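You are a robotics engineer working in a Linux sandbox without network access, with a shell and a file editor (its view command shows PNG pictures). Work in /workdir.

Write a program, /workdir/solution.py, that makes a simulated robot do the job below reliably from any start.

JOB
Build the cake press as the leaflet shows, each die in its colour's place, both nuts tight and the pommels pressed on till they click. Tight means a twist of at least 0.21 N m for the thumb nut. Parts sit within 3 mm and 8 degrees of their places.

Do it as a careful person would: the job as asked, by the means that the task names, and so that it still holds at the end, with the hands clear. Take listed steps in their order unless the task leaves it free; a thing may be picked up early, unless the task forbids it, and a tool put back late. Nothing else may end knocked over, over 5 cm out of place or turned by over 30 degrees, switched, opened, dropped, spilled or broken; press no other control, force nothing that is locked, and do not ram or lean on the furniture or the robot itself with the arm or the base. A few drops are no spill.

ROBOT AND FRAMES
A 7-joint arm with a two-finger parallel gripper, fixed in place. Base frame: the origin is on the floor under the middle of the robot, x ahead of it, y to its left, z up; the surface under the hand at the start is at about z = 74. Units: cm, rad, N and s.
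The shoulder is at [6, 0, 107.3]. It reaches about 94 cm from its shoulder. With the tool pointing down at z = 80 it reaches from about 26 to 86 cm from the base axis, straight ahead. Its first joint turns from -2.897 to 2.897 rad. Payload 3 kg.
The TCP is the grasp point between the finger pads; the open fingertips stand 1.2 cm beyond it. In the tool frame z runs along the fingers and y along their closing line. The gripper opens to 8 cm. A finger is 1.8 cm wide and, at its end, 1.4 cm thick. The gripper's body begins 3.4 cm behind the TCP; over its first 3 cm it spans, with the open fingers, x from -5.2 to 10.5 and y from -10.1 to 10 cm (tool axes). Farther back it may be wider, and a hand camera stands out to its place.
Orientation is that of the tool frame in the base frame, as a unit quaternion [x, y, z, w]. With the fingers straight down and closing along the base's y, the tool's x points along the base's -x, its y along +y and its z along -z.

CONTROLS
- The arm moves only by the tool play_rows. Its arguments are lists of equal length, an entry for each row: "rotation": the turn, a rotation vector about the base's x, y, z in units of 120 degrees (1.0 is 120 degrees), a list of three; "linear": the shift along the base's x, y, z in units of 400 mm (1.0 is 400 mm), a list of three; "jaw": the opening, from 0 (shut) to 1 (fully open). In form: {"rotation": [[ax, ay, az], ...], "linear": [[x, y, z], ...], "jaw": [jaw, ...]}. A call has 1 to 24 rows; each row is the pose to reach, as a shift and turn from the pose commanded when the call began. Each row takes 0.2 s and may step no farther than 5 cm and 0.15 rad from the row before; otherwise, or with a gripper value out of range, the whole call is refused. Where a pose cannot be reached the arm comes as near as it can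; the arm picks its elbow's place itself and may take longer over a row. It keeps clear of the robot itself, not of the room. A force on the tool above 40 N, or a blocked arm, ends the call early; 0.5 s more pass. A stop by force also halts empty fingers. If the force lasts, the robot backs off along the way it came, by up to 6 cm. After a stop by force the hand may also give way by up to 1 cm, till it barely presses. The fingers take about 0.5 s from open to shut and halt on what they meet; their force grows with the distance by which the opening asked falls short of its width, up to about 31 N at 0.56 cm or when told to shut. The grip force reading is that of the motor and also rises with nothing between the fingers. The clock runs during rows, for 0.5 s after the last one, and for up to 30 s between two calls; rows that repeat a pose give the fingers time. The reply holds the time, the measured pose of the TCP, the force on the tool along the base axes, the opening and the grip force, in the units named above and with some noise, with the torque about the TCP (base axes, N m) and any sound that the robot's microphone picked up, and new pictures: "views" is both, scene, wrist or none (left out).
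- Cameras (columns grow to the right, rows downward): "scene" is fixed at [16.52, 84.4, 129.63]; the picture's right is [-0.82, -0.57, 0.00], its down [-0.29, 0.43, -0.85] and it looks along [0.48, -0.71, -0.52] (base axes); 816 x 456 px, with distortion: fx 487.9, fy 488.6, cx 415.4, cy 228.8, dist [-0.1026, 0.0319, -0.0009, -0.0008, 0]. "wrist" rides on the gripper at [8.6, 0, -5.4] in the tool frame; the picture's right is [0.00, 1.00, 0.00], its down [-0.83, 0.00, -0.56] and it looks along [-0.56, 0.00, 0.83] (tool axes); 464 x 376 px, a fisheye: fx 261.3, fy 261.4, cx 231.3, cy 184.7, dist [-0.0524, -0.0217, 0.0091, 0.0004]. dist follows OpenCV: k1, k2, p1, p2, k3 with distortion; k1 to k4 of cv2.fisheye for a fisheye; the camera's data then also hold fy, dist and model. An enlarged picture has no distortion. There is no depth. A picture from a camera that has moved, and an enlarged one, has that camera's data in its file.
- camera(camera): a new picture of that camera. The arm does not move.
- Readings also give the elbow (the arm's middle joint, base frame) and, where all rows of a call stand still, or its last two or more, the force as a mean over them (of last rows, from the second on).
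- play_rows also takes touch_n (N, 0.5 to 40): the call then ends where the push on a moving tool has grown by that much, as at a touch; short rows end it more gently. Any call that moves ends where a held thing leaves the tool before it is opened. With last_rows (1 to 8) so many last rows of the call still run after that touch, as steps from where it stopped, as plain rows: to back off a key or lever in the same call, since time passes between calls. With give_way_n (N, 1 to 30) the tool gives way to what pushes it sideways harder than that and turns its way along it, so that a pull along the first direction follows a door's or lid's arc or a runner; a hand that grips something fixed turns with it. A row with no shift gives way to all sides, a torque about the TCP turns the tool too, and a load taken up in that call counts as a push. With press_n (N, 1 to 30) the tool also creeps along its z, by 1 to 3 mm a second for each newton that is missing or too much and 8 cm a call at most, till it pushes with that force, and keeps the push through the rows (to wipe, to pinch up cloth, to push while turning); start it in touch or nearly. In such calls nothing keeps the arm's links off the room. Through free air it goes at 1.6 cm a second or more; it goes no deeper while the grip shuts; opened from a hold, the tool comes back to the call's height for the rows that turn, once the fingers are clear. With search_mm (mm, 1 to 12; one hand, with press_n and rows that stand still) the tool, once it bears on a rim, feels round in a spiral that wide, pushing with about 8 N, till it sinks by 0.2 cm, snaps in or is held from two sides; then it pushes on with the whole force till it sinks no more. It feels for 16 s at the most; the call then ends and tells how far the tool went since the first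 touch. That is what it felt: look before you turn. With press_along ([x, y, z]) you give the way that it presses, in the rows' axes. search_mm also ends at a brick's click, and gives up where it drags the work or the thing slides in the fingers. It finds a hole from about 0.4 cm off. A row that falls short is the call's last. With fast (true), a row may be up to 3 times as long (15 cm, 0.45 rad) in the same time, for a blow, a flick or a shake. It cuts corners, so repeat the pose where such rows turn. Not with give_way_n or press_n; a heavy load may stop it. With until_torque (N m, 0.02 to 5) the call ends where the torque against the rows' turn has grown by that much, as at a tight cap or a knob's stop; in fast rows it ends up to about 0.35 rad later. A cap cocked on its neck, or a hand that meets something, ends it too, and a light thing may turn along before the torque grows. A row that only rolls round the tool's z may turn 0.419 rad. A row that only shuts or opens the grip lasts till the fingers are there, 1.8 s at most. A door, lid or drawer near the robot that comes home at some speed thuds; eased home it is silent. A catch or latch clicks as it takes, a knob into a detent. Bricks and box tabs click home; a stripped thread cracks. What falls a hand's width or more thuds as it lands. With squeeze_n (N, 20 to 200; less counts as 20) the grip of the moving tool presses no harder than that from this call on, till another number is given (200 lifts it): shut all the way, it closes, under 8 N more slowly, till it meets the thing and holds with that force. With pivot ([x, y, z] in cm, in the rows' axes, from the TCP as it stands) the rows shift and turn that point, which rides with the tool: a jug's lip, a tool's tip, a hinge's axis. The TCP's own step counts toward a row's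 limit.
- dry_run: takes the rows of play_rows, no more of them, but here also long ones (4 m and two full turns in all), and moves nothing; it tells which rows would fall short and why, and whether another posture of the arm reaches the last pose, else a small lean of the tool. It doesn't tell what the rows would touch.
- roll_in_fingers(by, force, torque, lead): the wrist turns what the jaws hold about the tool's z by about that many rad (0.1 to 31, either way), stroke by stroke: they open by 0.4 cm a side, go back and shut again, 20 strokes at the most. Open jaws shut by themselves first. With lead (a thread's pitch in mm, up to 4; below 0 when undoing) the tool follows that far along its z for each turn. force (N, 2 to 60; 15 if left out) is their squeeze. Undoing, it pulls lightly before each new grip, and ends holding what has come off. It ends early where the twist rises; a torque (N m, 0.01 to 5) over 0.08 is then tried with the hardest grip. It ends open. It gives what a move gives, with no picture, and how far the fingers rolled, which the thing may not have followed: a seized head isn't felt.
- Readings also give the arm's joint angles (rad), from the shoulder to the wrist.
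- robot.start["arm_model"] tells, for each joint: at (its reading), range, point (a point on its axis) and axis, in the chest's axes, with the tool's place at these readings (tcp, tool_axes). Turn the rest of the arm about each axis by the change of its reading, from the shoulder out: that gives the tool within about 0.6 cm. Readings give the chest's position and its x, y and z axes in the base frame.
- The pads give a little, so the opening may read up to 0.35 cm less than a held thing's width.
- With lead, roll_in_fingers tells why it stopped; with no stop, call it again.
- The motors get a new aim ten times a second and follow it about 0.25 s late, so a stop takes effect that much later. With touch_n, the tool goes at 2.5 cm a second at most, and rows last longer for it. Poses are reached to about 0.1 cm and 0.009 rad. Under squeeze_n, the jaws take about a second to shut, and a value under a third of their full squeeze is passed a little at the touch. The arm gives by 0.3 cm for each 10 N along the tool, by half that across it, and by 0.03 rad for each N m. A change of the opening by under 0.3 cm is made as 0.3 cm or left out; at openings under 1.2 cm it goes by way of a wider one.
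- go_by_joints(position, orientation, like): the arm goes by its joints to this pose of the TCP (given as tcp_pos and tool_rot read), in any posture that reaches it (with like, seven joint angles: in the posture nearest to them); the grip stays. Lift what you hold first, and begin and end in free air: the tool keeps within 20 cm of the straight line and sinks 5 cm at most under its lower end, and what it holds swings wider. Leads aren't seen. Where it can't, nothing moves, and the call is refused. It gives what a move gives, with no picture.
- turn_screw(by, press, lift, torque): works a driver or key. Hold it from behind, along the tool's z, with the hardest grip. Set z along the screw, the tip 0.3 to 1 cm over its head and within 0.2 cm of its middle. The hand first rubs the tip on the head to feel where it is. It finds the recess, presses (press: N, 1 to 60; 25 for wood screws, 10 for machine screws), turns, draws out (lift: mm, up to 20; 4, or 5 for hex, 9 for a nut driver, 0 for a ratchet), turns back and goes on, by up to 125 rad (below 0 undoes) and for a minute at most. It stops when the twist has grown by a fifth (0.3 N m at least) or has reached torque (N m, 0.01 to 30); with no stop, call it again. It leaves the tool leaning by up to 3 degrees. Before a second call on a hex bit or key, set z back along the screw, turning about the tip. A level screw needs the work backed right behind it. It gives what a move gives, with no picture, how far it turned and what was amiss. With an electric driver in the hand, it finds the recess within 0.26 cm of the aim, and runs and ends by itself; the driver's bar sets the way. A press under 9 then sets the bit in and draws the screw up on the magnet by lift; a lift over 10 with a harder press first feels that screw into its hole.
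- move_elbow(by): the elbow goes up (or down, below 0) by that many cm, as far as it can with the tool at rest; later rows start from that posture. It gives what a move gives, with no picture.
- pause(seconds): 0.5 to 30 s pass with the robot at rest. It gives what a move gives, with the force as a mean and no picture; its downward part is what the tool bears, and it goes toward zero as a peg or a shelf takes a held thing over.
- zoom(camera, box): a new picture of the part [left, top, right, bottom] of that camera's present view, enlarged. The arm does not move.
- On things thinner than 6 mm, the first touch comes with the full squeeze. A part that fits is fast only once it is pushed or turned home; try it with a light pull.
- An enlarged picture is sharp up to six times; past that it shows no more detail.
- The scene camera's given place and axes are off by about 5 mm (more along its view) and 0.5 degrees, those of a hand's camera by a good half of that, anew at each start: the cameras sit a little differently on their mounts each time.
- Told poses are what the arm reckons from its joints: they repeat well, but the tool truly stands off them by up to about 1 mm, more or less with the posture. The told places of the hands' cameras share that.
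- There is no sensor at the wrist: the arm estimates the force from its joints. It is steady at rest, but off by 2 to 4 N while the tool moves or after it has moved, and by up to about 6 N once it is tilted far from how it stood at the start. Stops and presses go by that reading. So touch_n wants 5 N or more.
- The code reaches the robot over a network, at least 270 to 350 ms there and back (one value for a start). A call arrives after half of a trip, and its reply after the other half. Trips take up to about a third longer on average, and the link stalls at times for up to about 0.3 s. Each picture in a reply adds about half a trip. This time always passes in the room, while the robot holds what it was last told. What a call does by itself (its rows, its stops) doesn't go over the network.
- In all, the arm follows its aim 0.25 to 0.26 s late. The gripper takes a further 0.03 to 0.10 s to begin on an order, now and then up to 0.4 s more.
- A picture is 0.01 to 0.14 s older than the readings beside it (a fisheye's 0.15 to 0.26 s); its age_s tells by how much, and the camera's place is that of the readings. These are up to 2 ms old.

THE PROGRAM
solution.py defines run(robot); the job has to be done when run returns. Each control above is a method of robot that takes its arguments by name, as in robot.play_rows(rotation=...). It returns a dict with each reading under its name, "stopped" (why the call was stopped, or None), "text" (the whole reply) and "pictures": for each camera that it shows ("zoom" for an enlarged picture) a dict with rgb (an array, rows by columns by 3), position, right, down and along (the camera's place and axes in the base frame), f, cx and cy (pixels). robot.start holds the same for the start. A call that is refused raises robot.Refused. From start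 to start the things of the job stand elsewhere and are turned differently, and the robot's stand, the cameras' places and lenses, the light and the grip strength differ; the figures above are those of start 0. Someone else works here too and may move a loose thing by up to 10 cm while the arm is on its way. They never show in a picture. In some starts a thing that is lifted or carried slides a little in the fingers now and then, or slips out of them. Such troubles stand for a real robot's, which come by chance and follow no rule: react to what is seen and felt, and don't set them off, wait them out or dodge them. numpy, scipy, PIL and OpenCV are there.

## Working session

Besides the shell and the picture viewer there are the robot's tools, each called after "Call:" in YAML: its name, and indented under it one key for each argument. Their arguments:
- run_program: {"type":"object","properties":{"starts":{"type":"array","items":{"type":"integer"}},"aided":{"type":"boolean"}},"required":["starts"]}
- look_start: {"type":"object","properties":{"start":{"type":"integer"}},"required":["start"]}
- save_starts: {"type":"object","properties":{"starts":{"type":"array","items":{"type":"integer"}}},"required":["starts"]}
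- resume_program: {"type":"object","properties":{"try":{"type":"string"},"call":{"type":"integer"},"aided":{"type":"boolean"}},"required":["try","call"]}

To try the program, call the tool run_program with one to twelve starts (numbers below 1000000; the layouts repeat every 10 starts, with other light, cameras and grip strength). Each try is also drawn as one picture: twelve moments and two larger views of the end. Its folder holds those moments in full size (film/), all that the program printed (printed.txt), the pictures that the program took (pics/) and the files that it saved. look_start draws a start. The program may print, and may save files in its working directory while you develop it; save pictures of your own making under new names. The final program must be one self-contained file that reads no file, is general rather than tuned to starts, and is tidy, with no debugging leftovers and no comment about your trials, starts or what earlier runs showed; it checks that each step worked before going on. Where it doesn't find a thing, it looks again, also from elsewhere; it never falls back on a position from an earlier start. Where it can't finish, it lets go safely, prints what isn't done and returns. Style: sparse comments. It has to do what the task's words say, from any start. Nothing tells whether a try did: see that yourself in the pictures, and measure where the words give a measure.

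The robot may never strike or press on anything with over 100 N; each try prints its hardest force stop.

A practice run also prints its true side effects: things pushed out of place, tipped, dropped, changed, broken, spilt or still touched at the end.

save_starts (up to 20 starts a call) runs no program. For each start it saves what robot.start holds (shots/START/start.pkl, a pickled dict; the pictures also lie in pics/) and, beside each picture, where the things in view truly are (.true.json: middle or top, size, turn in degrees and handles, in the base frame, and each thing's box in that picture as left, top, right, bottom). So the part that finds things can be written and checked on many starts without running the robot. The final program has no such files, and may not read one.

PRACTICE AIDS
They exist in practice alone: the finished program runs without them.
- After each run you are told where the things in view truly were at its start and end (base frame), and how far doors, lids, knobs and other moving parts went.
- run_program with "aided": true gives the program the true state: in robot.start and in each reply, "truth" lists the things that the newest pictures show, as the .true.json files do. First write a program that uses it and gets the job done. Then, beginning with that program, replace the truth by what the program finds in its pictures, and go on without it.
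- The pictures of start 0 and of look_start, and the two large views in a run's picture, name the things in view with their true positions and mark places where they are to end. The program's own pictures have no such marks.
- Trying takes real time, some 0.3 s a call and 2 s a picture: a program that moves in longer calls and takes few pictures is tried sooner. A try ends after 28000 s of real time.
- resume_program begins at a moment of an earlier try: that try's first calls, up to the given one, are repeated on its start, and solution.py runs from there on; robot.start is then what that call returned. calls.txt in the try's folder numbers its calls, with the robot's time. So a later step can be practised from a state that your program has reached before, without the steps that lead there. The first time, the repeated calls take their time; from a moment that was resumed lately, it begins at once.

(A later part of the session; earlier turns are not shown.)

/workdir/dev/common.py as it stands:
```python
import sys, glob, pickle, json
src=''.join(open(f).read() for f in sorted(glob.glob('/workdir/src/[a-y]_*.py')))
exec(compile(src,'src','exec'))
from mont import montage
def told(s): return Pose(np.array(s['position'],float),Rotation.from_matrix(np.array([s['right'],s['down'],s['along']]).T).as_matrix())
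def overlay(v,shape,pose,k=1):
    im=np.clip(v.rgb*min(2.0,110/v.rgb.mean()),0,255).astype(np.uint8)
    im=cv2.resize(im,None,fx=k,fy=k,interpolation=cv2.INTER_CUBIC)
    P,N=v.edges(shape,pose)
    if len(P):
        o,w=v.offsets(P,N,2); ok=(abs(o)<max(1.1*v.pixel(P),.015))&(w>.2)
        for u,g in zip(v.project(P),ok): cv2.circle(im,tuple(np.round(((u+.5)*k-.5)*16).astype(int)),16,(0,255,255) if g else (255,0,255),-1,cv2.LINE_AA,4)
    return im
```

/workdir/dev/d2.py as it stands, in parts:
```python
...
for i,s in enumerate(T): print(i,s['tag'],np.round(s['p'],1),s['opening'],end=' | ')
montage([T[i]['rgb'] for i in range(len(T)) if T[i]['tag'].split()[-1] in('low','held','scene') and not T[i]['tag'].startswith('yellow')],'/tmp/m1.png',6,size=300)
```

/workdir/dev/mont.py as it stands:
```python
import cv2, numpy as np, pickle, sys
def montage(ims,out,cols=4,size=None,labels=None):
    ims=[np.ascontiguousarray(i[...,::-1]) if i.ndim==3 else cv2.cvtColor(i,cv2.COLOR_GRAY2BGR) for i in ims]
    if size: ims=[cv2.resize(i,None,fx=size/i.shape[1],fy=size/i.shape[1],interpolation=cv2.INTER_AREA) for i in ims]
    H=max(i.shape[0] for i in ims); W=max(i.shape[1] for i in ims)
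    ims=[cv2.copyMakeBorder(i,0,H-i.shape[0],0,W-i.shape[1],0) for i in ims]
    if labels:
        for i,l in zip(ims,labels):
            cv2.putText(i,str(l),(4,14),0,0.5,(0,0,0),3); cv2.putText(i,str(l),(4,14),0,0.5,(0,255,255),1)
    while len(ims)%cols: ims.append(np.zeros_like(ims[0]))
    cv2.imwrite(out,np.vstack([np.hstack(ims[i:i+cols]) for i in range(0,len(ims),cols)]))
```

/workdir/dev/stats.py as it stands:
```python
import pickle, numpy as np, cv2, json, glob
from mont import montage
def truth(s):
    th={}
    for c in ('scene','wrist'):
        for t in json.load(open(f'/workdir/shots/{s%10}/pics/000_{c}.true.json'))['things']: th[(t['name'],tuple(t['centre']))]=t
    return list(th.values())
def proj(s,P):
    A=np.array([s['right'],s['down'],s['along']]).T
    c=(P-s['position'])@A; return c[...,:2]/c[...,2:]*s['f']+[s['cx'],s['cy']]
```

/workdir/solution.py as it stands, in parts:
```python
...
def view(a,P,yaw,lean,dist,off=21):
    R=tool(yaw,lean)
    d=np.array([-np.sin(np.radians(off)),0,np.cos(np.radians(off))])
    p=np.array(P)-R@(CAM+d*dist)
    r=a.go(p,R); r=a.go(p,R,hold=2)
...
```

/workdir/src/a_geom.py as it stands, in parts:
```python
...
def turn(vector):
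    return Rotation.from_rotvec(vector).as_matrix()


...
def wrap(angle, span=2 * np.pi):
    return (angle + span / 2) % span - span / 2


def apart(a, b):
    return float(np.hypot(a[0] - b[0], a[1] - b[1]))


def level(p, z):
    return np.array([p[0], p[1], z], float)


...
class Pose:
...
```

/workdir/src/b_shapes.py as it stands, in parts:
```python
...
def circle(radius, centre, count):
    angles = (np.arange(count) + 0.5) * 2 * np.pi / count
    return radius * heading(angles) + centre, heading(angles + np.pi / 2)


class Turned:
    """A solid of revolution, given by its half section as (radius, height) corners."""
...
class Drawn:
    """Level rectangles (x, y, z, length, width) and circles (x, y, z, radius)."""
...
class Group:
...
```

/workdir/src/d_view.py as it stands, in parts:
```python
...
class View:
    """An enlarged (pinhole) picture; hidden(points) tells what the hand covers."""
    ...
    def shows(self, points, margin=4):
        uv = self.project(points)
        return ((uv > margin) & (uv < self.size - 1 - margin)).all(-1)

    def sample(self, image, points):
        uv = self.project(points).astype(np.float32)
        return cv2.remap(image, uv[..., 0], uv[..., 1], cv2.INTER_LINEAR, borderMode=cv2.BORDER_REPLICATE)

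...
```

View /tmp/m0.png

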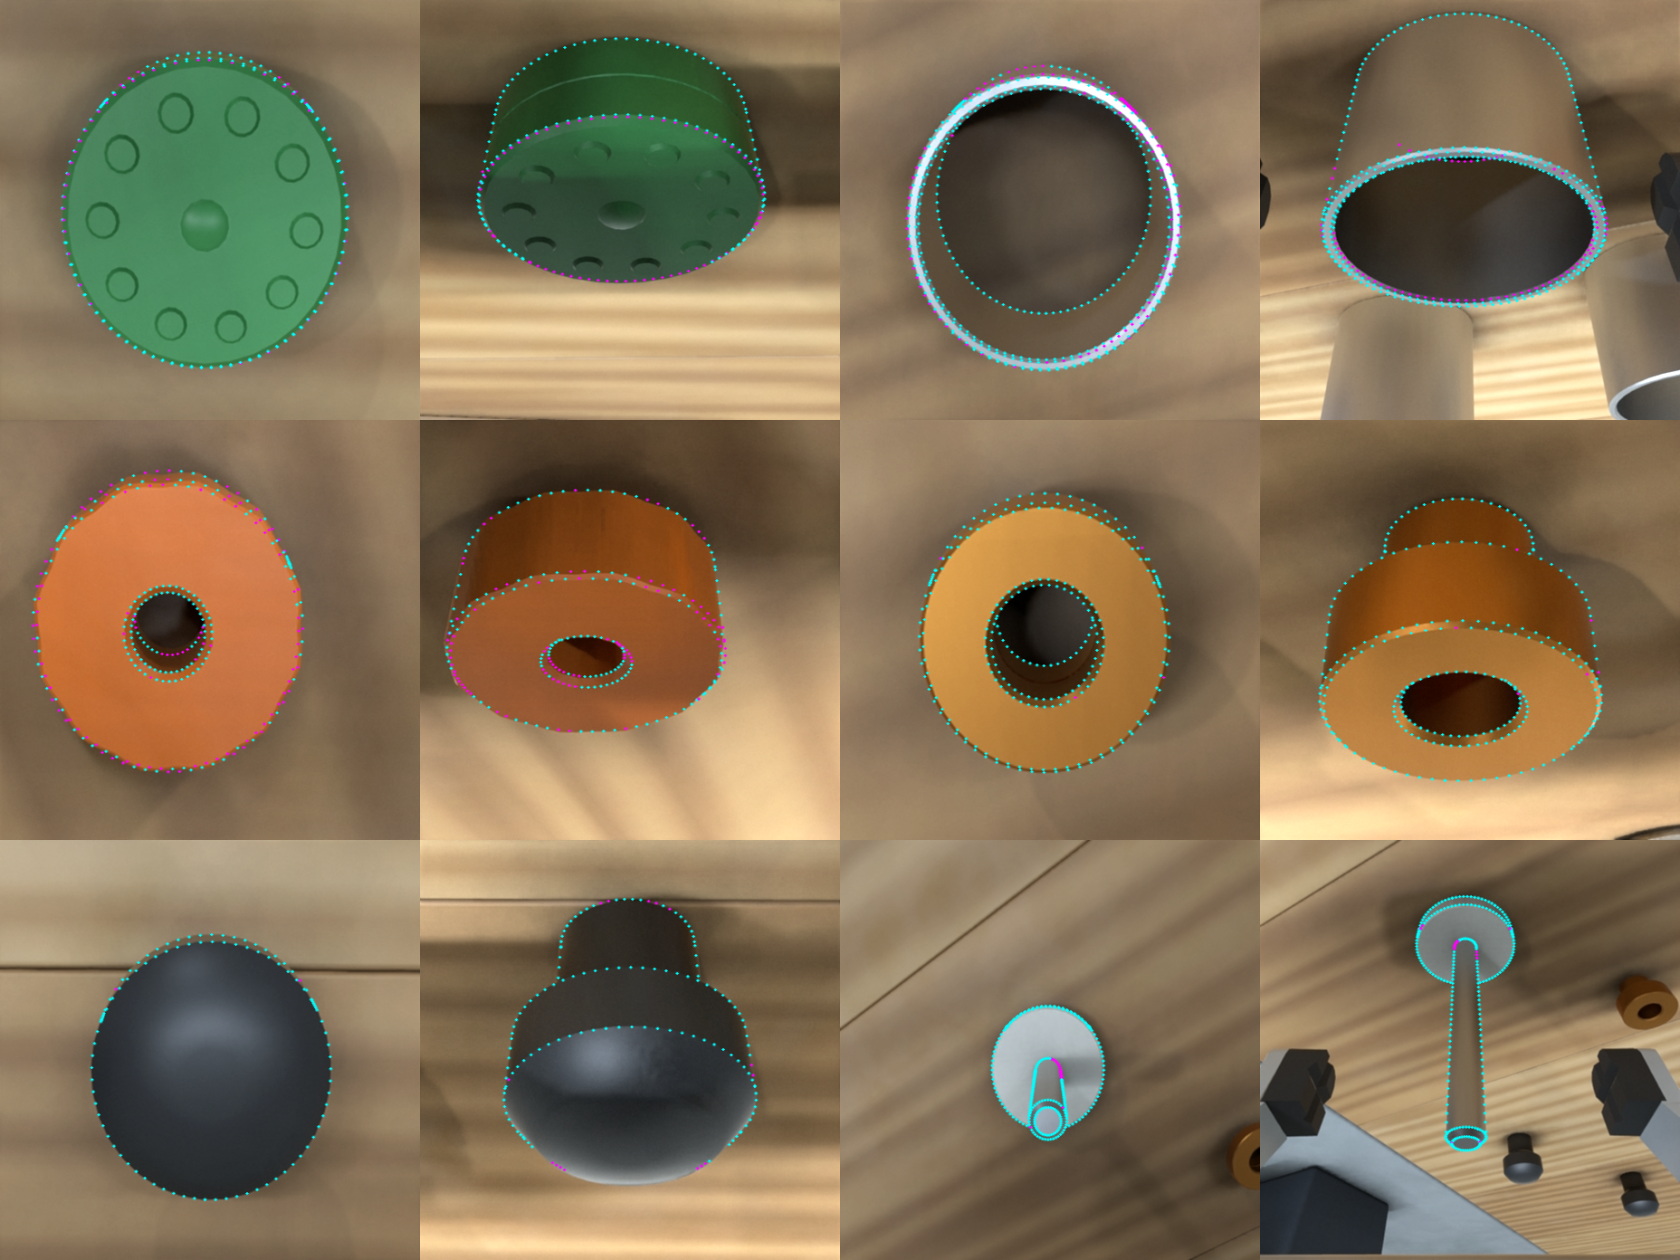

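```bash
cd /workdir && python - <<'E'
import pickle, numpy as np
s=pickle.load(open('shots/0/start.pkl','rb'))
m=s['arm_model']; print(type(m), m.keys() if hasattr(m,'keys') else '')
print(m)
for k in range(10):
    s=pickle.load(open(f'shots/{k}/start.pkl','rb')); print(k,s['tcp_pos'],s['tool_rot'],s['joint angles'],s['chest position'])
print(s.keys())
E
cat dev/st1.py | head -40
```

```text
<class 'dict'> dict_keys(['at', 'range', 'point', 'axis', 'slides', 'tcp', 'tool_axes'])
{'at': [-0.12689, -0.44384, -0.28501, 2.73528, -0.16319, 0.84264, -0.27768], 'range': [[-2.86234, 2.86234], [-1.72788, 1.72788], [-2.86234, 2.86234], [0.10472, 3.03687], [-2.86234, 2.86234], [-0.57596, 3.12414], [-3.64774, 2.07694]], 'point': [[6.0, 0.0, 0.0], [6.0, 0.0, 0.0], [-7.46, 1.72, 28.54], [-0.66, -1.49, 31.94], [31.73, -12.07, 12.41], [31.73, -12.07, 12.41], [40.18, -14.47, 1.69]], 'axis': [[0.0, 0.0, 1.0], [0.1265, 0.992, 0.0], [-0.426, 0.0543, 0.9031], [0.3733, 0.9198, 0.1208], [0.717, -0.2035, -0.6667], [0.2727, 0.9621, -0.0004], [-0.0016, 0.0001, -1.0]], 'slides': [False, False, False, False, False, False, False], 'tcp': [40.16, -14.47, -8.31], 'tool_axes': [[-1.0, -0.0016, 0.0016], [-0.0016, 1.0, 0.0001], [-0.0016, 0.0001, -1.0]]}
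0 [40.17, -14.48, 98.99] [-0.001, 1.0, 0.0, -0.001] [-0.127, -0.443, -0.284, 2.735, -0.164, 0.843, -0.278] [0.0, -0.02, 107.29]
1 [38.79, 29.14, 107.82] [0.0, 1.0, 0.0, 0.0] [0.721, -0.333, 0.007, 2.409, 0.003, 1.068, 0.724] [0.01, -0.0, 107.29]
2 [24.03, 37.53, 99.44] [0.0, 1.0, 0.001, 0.001] [1.124, -0.29, 0.0, 2.601, 0.0, 0.829, 1.124] [-0.01, 0.0, 107.29]
3 [28.92, 46.39, 100.79] [0.0, 1.0, 0.0, 0.0] [1.112, -0.016, 0.002, 2.26, 0.0, 0.895, 1.114] [0.0, 0.01, 107.3]
4 [24.36, 34.09, 102.62] [0.001, 1.0, 0.0, 0.0] [1.058, -0.438, 0.019, 2.642, 0.009, 0.935, 1.07] [-0.02, 0.01, 107.31]
5 [26.24, 33.03, 99.55] [0.001, 1.0, 0.0, 0.0] [1.005, -0.384, 0.017, 2.684, 0.009, 0.841, 1.016] [-0.0, 0.01, 107.31]
6 [17.02, -43.52, 104.53] [0.0, 1.0, 0.0, 0.0] [-1.281, -0.265, -0.04, 2.431, -0.012, 0.974, -1.312] [0.0, 0.0, 107.29]
7 [28.5, 36.62, 101.39] [0.002, 1.0, 0.0, -0.001] [1.011, -0.279, 0.01, 2.534, 0.005, 0.888, 1.019] [0.0, -0.0, 107.31]
8 [47.96, 7.47, 108.86] [0.0, 1.0, 0.0, 0.0] [0.159, -0.382, 0.016, 2.426, 0.007, 1.098, 0.171] [-0.02, 0.01, 107.32]
9 [41.03, -12.28, 108.13] [0.0, 1.0, 0.0, 0.0] [-0.314, -0.559, -0.021, 2.588, -0.012, 1.112, -0.326] [0.01, -0.0, 107.29]
dict_keys(['stopped', 'text', 'clock', 'tcp_pos', 'tool_rot', 'wrist_force', 'ft_torque', 'opening', 'grasp_force', 'joint angles', 'elbow', 'chest position', 'chest axes', 'pictures', 'arm_model'])
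from stats import *
H={'yellow pattern die':(1.6,1.2),'red pattern die':(1.6,1.2),'green pattern die':(1.6,1.2),'forming tube':(3.4,2.35),'plunger':(0.9,1.5),'guide bush':(1.9,0.95),'black pommel':(2.4,0.9),'press base':(1.6,2.5),'guide bar':(1,1.3),'bed plate':(2,2.7)}
D={k:[] for k in H}; crops={k:[] for k in H}
for st in range(10):
    S=pickle.load(open(f'../runs/005_start{st}/shots.pkl','rb'))[:8]
    W=[]
    for s in S:
        im=cv2.GaussianBlur(s['rgb'].astype(np.float32),(0,0),0.7)+8
        L=np.log(im); F=np.dstack([L[...,0]-L[...,1],L[...,1]-L[...,2],L[...,1]])
        m=(F[...,0]>0.1)&(F[...,0]<0.45)&(F[...,1]>0.2)&(F[...,1]<0.65)
        w=np.median(F[m],0); W.append(w)
        for t in truth(st):
            h,r=H[t['name']]; a=np.linspace(0,6.28,24)
            u=proj(s,np.c_[t['centre'][0]+r*np.cos(a),t['centre'][1]+r*np.sin(a),74+h+0*a])
            if u.min()>12 and u.max()<452:
                D[t['name']].append(np.median(F[u[:,1].round().astype(int),u[:,0].round().astype(int)],0)-w)
    print(st,np.round(np.mean(W,0),2),np.round(np.std(W,0),2),np.round(F[m].std(0),3))
for k,v in D.items(): print(k,len(v),np.round(np.percentile(v,[0,5,50,95,100],axis=0).T,2).tolist())
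# mosaic
def mosaic(st):
    S=pickle.load(open(f'../runs/005_start{st}/shots.pkl','rb'))[:8]
    X,Y=np.meshgrid(np.arange(110,0,-.2),np.arange(90,-95,-.2),indexing='ij'); P=np.dstack([X,Y,0*X+74.])
    out=np.zeros(X.shape+(3,),np.uint8); best=np.full(X.shape,1e9)
    for s in S:
        u=proj(s,P).astype(np.float32); ok=(u.min(2)>0)&(u.max(2)<463)&((P-s['position'])@s['along']>0)
        d=np.linalg.norm(P-s['position'],axis=2); m=ok&(d<best); best[m]=d[m]
        out[m]=cv2.remap(s['rgb'],u[...,0],u[...,1],1)[m]
    return out
montage([mosaic(k) for k in (0,3,4,6)],'/tmp/m0.png',2)
```

```bash
cd /workdir && cat > src/c_parts.py <<'E'


# The press. Heights count from each part's underside; the base's frame lies in the middle of its top,
# with x along it and the yellow stripe toward -y.

PITCH, SPAN = 7.8, 13.5
BASE_THICK, SHOULDER, STUD_TOP = 1.6, 6.15, 8.6

PEG = Turned((0, 0), (0.5, 0), (0.5, 0.45), (0.35, 0.6), (0, 0.6), above=0.1)
POST = Turned((0, 0), (0.9, 0), (0.9, SHOULDER - 0.15), (0.75, SHOULDER), (0.4, SHOULDER),
              (0.4, STUD_TOP - 0.1), (0.3, STUD_TOP), (0, STUD_TOP), above=4.5)
STRIPE = Drawn([(0, -3.8, 0, 8, 1)])
PEGS = Group(*((PEG, k * PITCH * X) for k in (-1, 0, 1)))
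POSTS = Group((POST, -SPAN * X), (POST, SPAN * X))
BASE = Group((STRIPE, 0 * X), (PEGS, 0 * X), (POSTS, 0 * X))


def drilled(length, width, thick, big, small):
    holes = [(k * PITCH, 0, thick, big) for k in (-1, 0, 1)] + [(k * SPAN, 0, thick, small) for k in (-1, 1)]
    return Drawn([(0, 0, thick, length - 0.06, width - 0.06)], holes)


@dataclass(eq=False)
class Kind:
    name: str
    count: int
    shape: object
    width: float
    height: float
    grip: float
    length: float = 0.0
    face: tuple = ()
    tint: tuple = ()


DIE = Turned((0, 0), (2.13, 0), (2.2, 0.07), (2.2, 1.52), (2.12, 1.6), (0, 1.6), above=0.02)
TUBE = Turned((2.26, 0.05), (2.46, 0.05), (2.46, 3.38), (2.26, 3.38))
PLUNGER = Turned((0, 0), (2.05, 0), (2.2, 0.15), (2.2, 0.91), (0.5, 0.91), (0.5, 9.05), (0.35, 9.2), (0, 9.2))
BUSH = Turned((0.55, 0), (0.7, 0), (0.795, 0.1), (0.795, 1.04), (1.3, 1.04), (1.3, 1.86), (1.26, 1.9),
              (0.61, 1.9), (0.55, 1.84))
NUT = Turned((0.44, 0), (0.9, 0), (0.9, 0.58), (1.61, 0.58), (1.61, 1.72), (0.52, 1.72), (0.44, 1.64), above=0.3)
POMMEL = Turned((0, 0), (0.98, 0), (0.98, 1.58), (1.5, 1.58), (1.5, 2.38), (1.22, 2.66), (0.85, 2.89),
                (0.45, 3.04), (0, 3.1))
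E
cat > dev/det1.py <<'E'
from common import *
from stats import truth
CELL=0.14
class Ground:
    def __init__(self,view,z):
        self.view,self.z=view,z
        w,h=view.size
        rays=np.array([[(u-view.centre[0])/view.f,(v-view.centre[1])/view.f,1] for u in(0,w) for v in(0,h)])@view.pose.R.T
        c=view.pose.p+rays*((z-view.pose.p[2])/np.minimum(rays[:,2],-.3))[:,None]
        lo,hi=c.min(0),c.max(0); self.origin=level(lo,z)
        xs,ys=np.meshgrid(np.arange(lo[0],hi[0],CELL),np.arange(lo[1],hi[1],CELL))
        self.points=np.dstack([xs,ys,np.full_like(xs,z)]); self.inside=view.shows(self.points,2)
        rgb=view.sample(view.rgb,self.points); self.rgb=rgb
        L=np.log(cv2.GaussianBlur(rgb,(0,0),.7)+8); F=np.dstack([L[...,0]-L[...,1],L[...,1]-L[...,2],L[...,1]])
        m=self.inside&(F[...,0]>0.08)&(F[...,0]<0.45)&(F[...,1]>0.15)&(F[...,1]<0.65)
        self.F=F-np.median(F[m],0)
        soft=cv2.GaussianBlur(rgb,(0,0),.7)@View.MIX.T
        gy,gx=np.gradient(soft,axis=(0,1)); 
        m=np.sqrt((gx*gx+gy*gy).sum(2))+1e-6; k=self.inside/(m*(m+0.05*(soft[...,0]+20)))
        self.c=((gx*gx-gy*gy).sum(2)*k).astype(np.float32); self.s=((2*gx*gy).sum(2)*k).astype(np.float32)
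    def scale(self,z): return (self.view.pose.p[2]-self.z)/(self.view.pose.p[2]-z)
    def ring(self,r,z):
        r=r*self.scale(z)/CELL; n=int(r+3); y,x=np.mgrid[-n:n+1,-n:n+1]; d=np.hypot(x,y)+1e-9
        w=np.exp(-.5*((d-r)/.7)**2); w/=w.sum()
        return cv2.filter2D(self.c,-1,w*(x*x-y*y)/d**2,borderType=0)+cv2.filter2D(self.s,-1,w*2*x*y/d**2,borderType=0)
R=dict(die=(2.2,1.55,1.5),tube=(2.36,3.4,2.36),plunger=(2.2,.9,1.6),bush=(1.3,1.9,.95),nut=(1.6,1.7,1.1),pommel=(1.5,2.3,.9))
if __name__=='__main__':
  from collections import defaultdict
  T=defaultdict(list);Fa=defaultdict(list)
  for st in range(10):
    S=pickle.load(open(f'../runs/005_start{st}/shots.pkl','rb'))[:8]; tr=truth(st); best=defaultdict(float)
    for s in S:
        v=View(s,told(s)); g=Ground(v,75.6)
        for k,(r,h,rc) in R.items():
            sc=g.ring(r,74+h); pk=(sc==ndimage.maximum_filter(sc,15))&(sc>.2)&g.inside
            for i,j in zip(*np.nonzero(pk)):
                p=v.pose.p+(g.points[i,j]-v.pose.p)/g.scale(74+h)
                if np.hypot(p[0]-6,p[1])>95: continue
                t=[t for t in tr if apart(t['centre'],p)<1.5 and t['size'][0]<6]
                if t and k in t[0]['name']: key=(k,tuple(t[0]['centre'])); best[key]=max(best[key],sc[i,j])
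                elif not t: Fa[k].append(sc[i,j])
    for t in tr:
        for k in R:
            if k in t['name']: T[k].append(best[k,tuple(t['centre'])])
  for k in R: print(k,np.round(np.sort(T[k])[:6],2),np.round(np.median(T[k]),2) if T[k] else '', 'false per layout >.2,.3,.4,.5:',[sum(np.array(Fa[k])>x)/10 for x in(.2,.3,.4,.5)])
E
cd dev && time python det1.py
```

```text
die [0.74 0.75 0.75 0.77 0.77 0.77] 0.79 false per layout >.2,.3,.4,.5: [np.float64(201.7), np.float64(48.9), np.float64(17.7), np.float64(6.6)]
tube [0.59 0.6  0.62 0.63 0.64 0.65] 0.72 false per layout >.2,.3,.4,.5: [np.float64(196.3), np.float64(37.3), np.float64(12.4), np.float64(8.4)]
plunger [0.63 0.65 0.65 0.66 0.66 0.67] 0.69 false per layout >.2,.3,.4,.5: [np.float64(202.6), np.float64(50.5), np.float64(20.1), np.float64(7.9)]
bush [0.58 0.61 0.62 0.62 0.63 0.65] 0.72 false per layout >.2,.3,.4,.5: [np.float64(334.7), np.float64(106.6), np.float64(29.6), np.float64(16.0)]
nut []  false per layout >.2,.3,.4,.5: [np.float64(292.8), np.float64(64.9), np.float64(23.7), np.float64(14.7)]
pommel [0.71 0.73 0.75 0.76 0.78 0.78] 0.78 false per layout >.2,.3,.4,.5: [np.float64(306.2), np.float64(70.5), np.float64(24.6), np.float64(15.2)]
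real	0m19.100s
user	0m18.722s
sys	0m0.430s
```

```bash
cd /workdir && python - <<'E'
s=open('src/c_parts.py').read()
i=s.index('@dataclass(eq=False)'); j=s.index('DIE = Turned')
s=s[:i]+s[j:]
s+='''

@dataclass(eq=False)
class Kind:
    name: str
    count: int
    shape: object
    width: float
    height: float
    tips: float           # height of the fingertips in the grasp
    face: tuple           # radius and height of the circle that shows best from above
    tint: tuple           # ranges of log red/green, green/blue and brightness against the wood
    length: float = 0.0


ANY = (-9, 9)
PALE = ((-0.38, -0.05), (-0.48, -0.1), (-0.25, 9))
YELLOW = Kind('yellow die', 1, DIE, 4.4, 1.6, 0.7, (2.2, 1.55), ((-0.3, 0.2), (0.17, 9), ANY))
RED = Kind('red die', 1, DIE, 4.4, 1.6, 0.7, (2.2, 1.55), ((0.2, 9), (-9, 0.1), ANY))
GREEN = Kind('green die', 1, DIE, 4.4, 1.6, 0.7, (2.2, 1.55), ((-9, -0.38), (-0.2, 9), ANY))
TUBES = Kind('tube', 3, TUBE, 4.92, 3.4, 1.8, (2.36, 3.4), ((-0.2, 0.2), (-0.25, 0.17), (-9, 0.3)))
PLUNGERS = Kind('plunger', 3, PLUNGER, 1.0, 9.2, 6.8, (2.2, 0.9), PALE)
BUSHES = Kind('bush', 3, BUSH, 2.6, 1.9, 0.9, (1.3, 1.9), ((-0.25, 0.45), (-0.25, 9), ANY))
NUTS = Kind('thumb nut', 2, NUT, 3.2, 1.72, 0.35, (1.6, 1.7), ((0.1, 9), (-0.25, 9), ANY))
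POMMELS = Kind('pommel', 3, POMMEL, 3.0, 3.1, 1.1, (1.5, 2.3), ((-0.4, 0.02), (-0.55, -0.05), (-9, -0.1)))
ROUND = (YELLOW, RED, GREEN, TUBES, PLUNGERS, BUSHES, NUTS, POMMELS)
PLATE = Kind('bed plate', 1, drilled(31, 5.8, 0.8, 2.51, 0.98), 5.8, 0.8, 0.1, (2.5, 2.0), PALE, 31)
BAR = Kind('guide bar', 1, drilled(30, 3.6, 1.0, 0.87, 0.48), 3.6, 1.0, 0.25, (0.85, 1.0), PALE, 30)
STAND = Kind('base', 1, BASE, 9.0, 0, 0, (0, BASE_THICK), ((-9, -0.25), (-9, -0.36), ANY), 32)
'''
open('src/c_parts.py','w').write(s)
E
cat > src/e_map.py <<'E'


class Ground:
    """A wide view redrawn from straight above, for finding things on the table."""
    CELL = 0.14

    def __init__(self, view, table):
        self.view, self.table, self.z = view, table, table + 1.6
        corners = np.array(list(itertools.product(*zip((0, 0), view.size))))
        rays = np.c_[(corners - view.centre) / view.f, np.ones(4)] @ view.pose.R.T
        feet = view.pose.p + rays * ((self.z - view.pose.p[2]) / np.minimum(rays[:, 2:], -0.4))
        xs, ys = np.meshgrid(*(np.arange(a, b, self.CELL) for a, b in zip(feet.min(0)[:2], feet.max(0))))
        self.points = np.dstack([xs, ys, np.full_like(xs, self.z)])
        self.inside = view.shows(self.points, 2)
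        rgb = cv2.GaussianBlur(view.sample(view.rgb, self.points), (0, 0), 0.7)
        logs = np.log(rgb + 8)
        tint = np.dstack([-np.diff(logs), logs[..., 1]])
        woody = self.inside & self.within(tint, ((0.06, 0.45), (0.15, 0.65), ANY))
        self.tint = tint - np.median(tint[woody if woody.any() else self.inside], 0)
        soft = rgb @ View.MIX.T
        gy, gx = np.gradient(soft, axis=(0, 1))
        slope = np.sqrt((gx * gx + gy * gy).sum(2)) + 1e-6
        weight = self.inside / (slope * (slope + 0.05 * (soft[..., 0] + 20)))
        self.grain = (gx * gx - gy * gy).sum(2) * weight, (2 * gx * gy).sum(2) * weight

    @staticmethod
    def within(tint, ranges):
        low, high = np.array(ranges).T
        return ((tint > low) & (tint < high)).all(-1)

    def scale(self, height):
        return (self.view.pose.p[2] - self.z) / (self.view.pose.p[2] - self.table - height)

    def foot(self, point, height):
        return level(self.view.pose.p + (point - self.view.pose.p) / self.scale(height), self.table)

    def rounds(self):
        """(score, kind, place) of every circle with the size and colour of a round part."""
        found = []
        for kind in ROUND:
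            radius = kind.face[0] * self.scale(kind.face[1]) / self.CELL
            y, x = np.mgrid[2 * (slice(-int(radius + 3), int(radius + 3) + 1),)]
            r = np.hypot(x, y) + 1e-9
            ring = np.exp(-((r - radius) ** 2))
            ring /= ring.sum() * r * r
            score = sum(cv2.filter2D(g, -1, ring * k, borderType=cv2.BORDER_CONSTANT)
                        for g, k in zip(self.grain, (x * x - y * y, 2 * x * y)))
            face = (r > 0.5 * radius) & (r < 0.8 * radius)
            for i, j in np.argwhere((score > 0.42) & (score == ndimage.maximum_filter(score, 15))):
                cells = np.clip(i + y[face], 0, len(score) - 1), np.clip(j + x[face], 0, score.shape[1] - 1)
                if self.inside[cells].all() and self.within(np.median(self.tint[cells], 0), kind.tint):
                    found.append((float(score[i, j]), kind, self.foot(self.points[i, j], kind.face[1])))
        return sorted(found, key=lambda f: -f[0])

    def slab(self, kind):
        """Score and pose of the patch that looks most like a long part."""
        coarse = 3
        mask = (self.within(self.tint, kind.tint) & self.inside).astype(np.float32)
        mask = cv2.blur(mask, (coarse, coarse))[::coarse, ::coarse]
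        cell = coarse * self.CELL / self.scale(kind.face[1])
        half = int((kind.length / 2 + 3) / cell)
        y, x = np.mgrid[-half:half + 1, -half:half + 1] * cell
        best = (0.0, None)
        for yaw in np.radians(np.arange(0, 180, 2)):
            u, v = x * np.cos(yaw) + y * np.sin(yaw), y * np.cos(yaw) - x * np.sin(yaw)
            out = np.maximum(np.abs(u) - kind.length / 2, np.abs(v) - kind.width / 2)
            holes = (np.hypot(wrap(u, PITCH), v) < kind.face[0]) & (np.abs(u) < 1.5 * PITCH)
            body = (out < 0) & ~holes
            around = (out < 1.5) & ~body
            score = cv2.filter2D(mask, -1, body / body.sum() - around / around.sum(), borderType=cv2.BORDER_CONSTANT)
            i, j = np.unravel_index(score.argmax(), score.shape)
            if score[i, j] > best[0]:
                place = self.foot(self.points[coarse * i, coarse * j], kind.face[1])
                best = float(score[i, j]), Pose(place + (kind.face[1] - kind.height) * Z, turn(yaw * Z))
        return best

    def bare(self, points):
        """For points of the table top: whether they are in view, and whether wood shows there."""
        eye = self.view.pose.p
        cells = ((eye + (points - eye) * self.scale(0) - self.points[0, 0]) / self.CELL).astype(np.float32)
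        wood = self.within(self.tint, ((-0.12, 0.16), (-0.13, 0.2), (-1.0, 0.6))) & self.inside
        return (cv2.remap(m.astype(np.float32), cells[..., 0], cells[..., 1], cv2.INTER_LINEAR) > 0.5
                for m in (self.inside, wood))
E
cat > dev/det2.py <<'E'
from common import *
from stats import truth
import time
def do(st):
    S=pickle.load(open(f'../runs/005_start{st}/shots.pkl','rb'))[:8]; tr=truth(st)
    xs,ys=np.meshgrid(np.arange(105,5,-.2),np.arange(80,-85,-.2),indexing='ij'); P=np.dstack([xs,ys,0*xs+74.])
    out=np.zeros(xs.shape+(3,),np.uint8); best=np.full(xs.shape,1e9); seen=np.zeros(xs.shape,bool); wood=seen.copy()
    F=[];L={k:(0,None) for k in(STAND,PLATE,BAR)}
    for s in S:
        v=View(s,told(s)); g=Ground(v,74.); F+=g.rounds()
        for k in L: L[k]=max(L[k],g.slab(k),key=lambda r:r[0])
        a,b=g.bare(P); seen|=a; wood|=b
        d=np.linalg.norm(P-s['position'],axis=2); m=a&(d<best); best[m]=d[m]; out[m]=v.sample(v.rgb,P)[m]
    out[seen&~wood]=out[seen&~wood]*.6+[100,0,100]
    F.sort(key=lambda f:-f[0]); K=[]
    for f in F:
        if not any(apart(f[2],k[2])<1.2 and f[1] is k[1] for k in K): K.append(f)
    px=lambda p:(int((80-p[1])/.2),int((105-p[0])/.2))
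    for sc,k,p in K:
        cv2.circle(out,px(p),int(k.face[0]/.2)+2,(0,255,255),1); cv2.putText(out,f'{k.name[:2]}{int(sc*100)}',(px(p)[0]+12,px(p)[1]+(10 if k in(BUSHES,TUBES) else 0)),0,.4,(255,255,255),1)
    cv2.circle(out,px([6,0]),int(79.5/.2),(0,255,0),1)
    msg=''
    for k,(sc,p) in L.items():
        t=[t for t in tr if k.name in t['name']][0]; msg+=f" {k.name} {sc:.2f} {apart(p.p,t['centre']):.1f} {wrap(np.degrees(p.yaw)-t['yaw'],180):.0f}"
    miss=[t['name'] for t in tr if t['size'][0]<6 and not any(apart(t['centre'],p)<1.2 and k.name.split()[-1] in t['name'] and (k.count>1 or k.name.split()[0] in t['name']) for _,k,p in K)]
    print(st,msg,len(K),'miss',miss,[sum(k is q[1] for q in K) for k in ROUND],flush=True)
    return out
t=time.time(); O=[do(k) for k in range(10)]; print(time.time()-t)
montage(O[:4],'/tmp/m0.png',2); montage(O[4:],'/tmp/m1.png',2)
E
cd dev && python det2.py
```

```text
0  base 0.87 0.1 1 bed plate 0.79 0.2 -1 guide bar 0.86 0.3 1 45 miss [] [1, 4, 1, 6, 4, 18, 6, 5]
1  base 0.88 0.5 1 bed plate 0.82 0.5 0 guide bar 0.88 0.3 1 42 miss [] [1, 3, 2, 7, 3, 15, 6, 5]
2  base 0.87 0.2 -1 bed plate 0.83 0.2 0 guide bar 0.86 0.2 0 48 miss [] [1, 5, 1, 7, 3, 17, 6, 8]
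3  base 0.87 0.3 1 bed plate 0.83 0.4 0 guide bar 0.86 0.6 0 51 miss [] [1, 3, 1, 9, 5, 18, 6, 8]
4  base 0.90 0.2 0 bed plate 0.79 0.3 1 guide bar 0.84 0.2 0 45 miss [] [1, 2, 2, 7, 7, 16, 5, 5]
5  base 0.90 0.7 -1 bed plate 0.80 0.5 -1 guide bar 0.88 0.6 0 43 miss [] [1, 4, 1, 6, 5, 14, 6, 6]
6  base 0.89 0.5 -1 bed plate 0.82 0.8 0 guide bar 0.87 0.6 -1 44 miss [] [1, 2, 2, 9, 3, 15, 5, 7]
7  base 0.87 0.3 0 bed plate 0.84 0.6 0 guide bar 0.87 0.8 -1 48 miss [] [2, 4, 1, 8, 4, 13, 9, 7]
8  base 0.87 0.4 -1 bed plate 0.80 0.6 1 guide bar 0.94 0.3 0 44 miss [] [2, 4, 1, 7, 3, 15, 6, 6]
9  base 0.90 0.6 0 bed plate 0.82 0.6 0 guide bar 0.85 0.5 -1 38 miss [] [1, 3, 1, 8, 3, 11, 5, 6]
74.72202134132385
```

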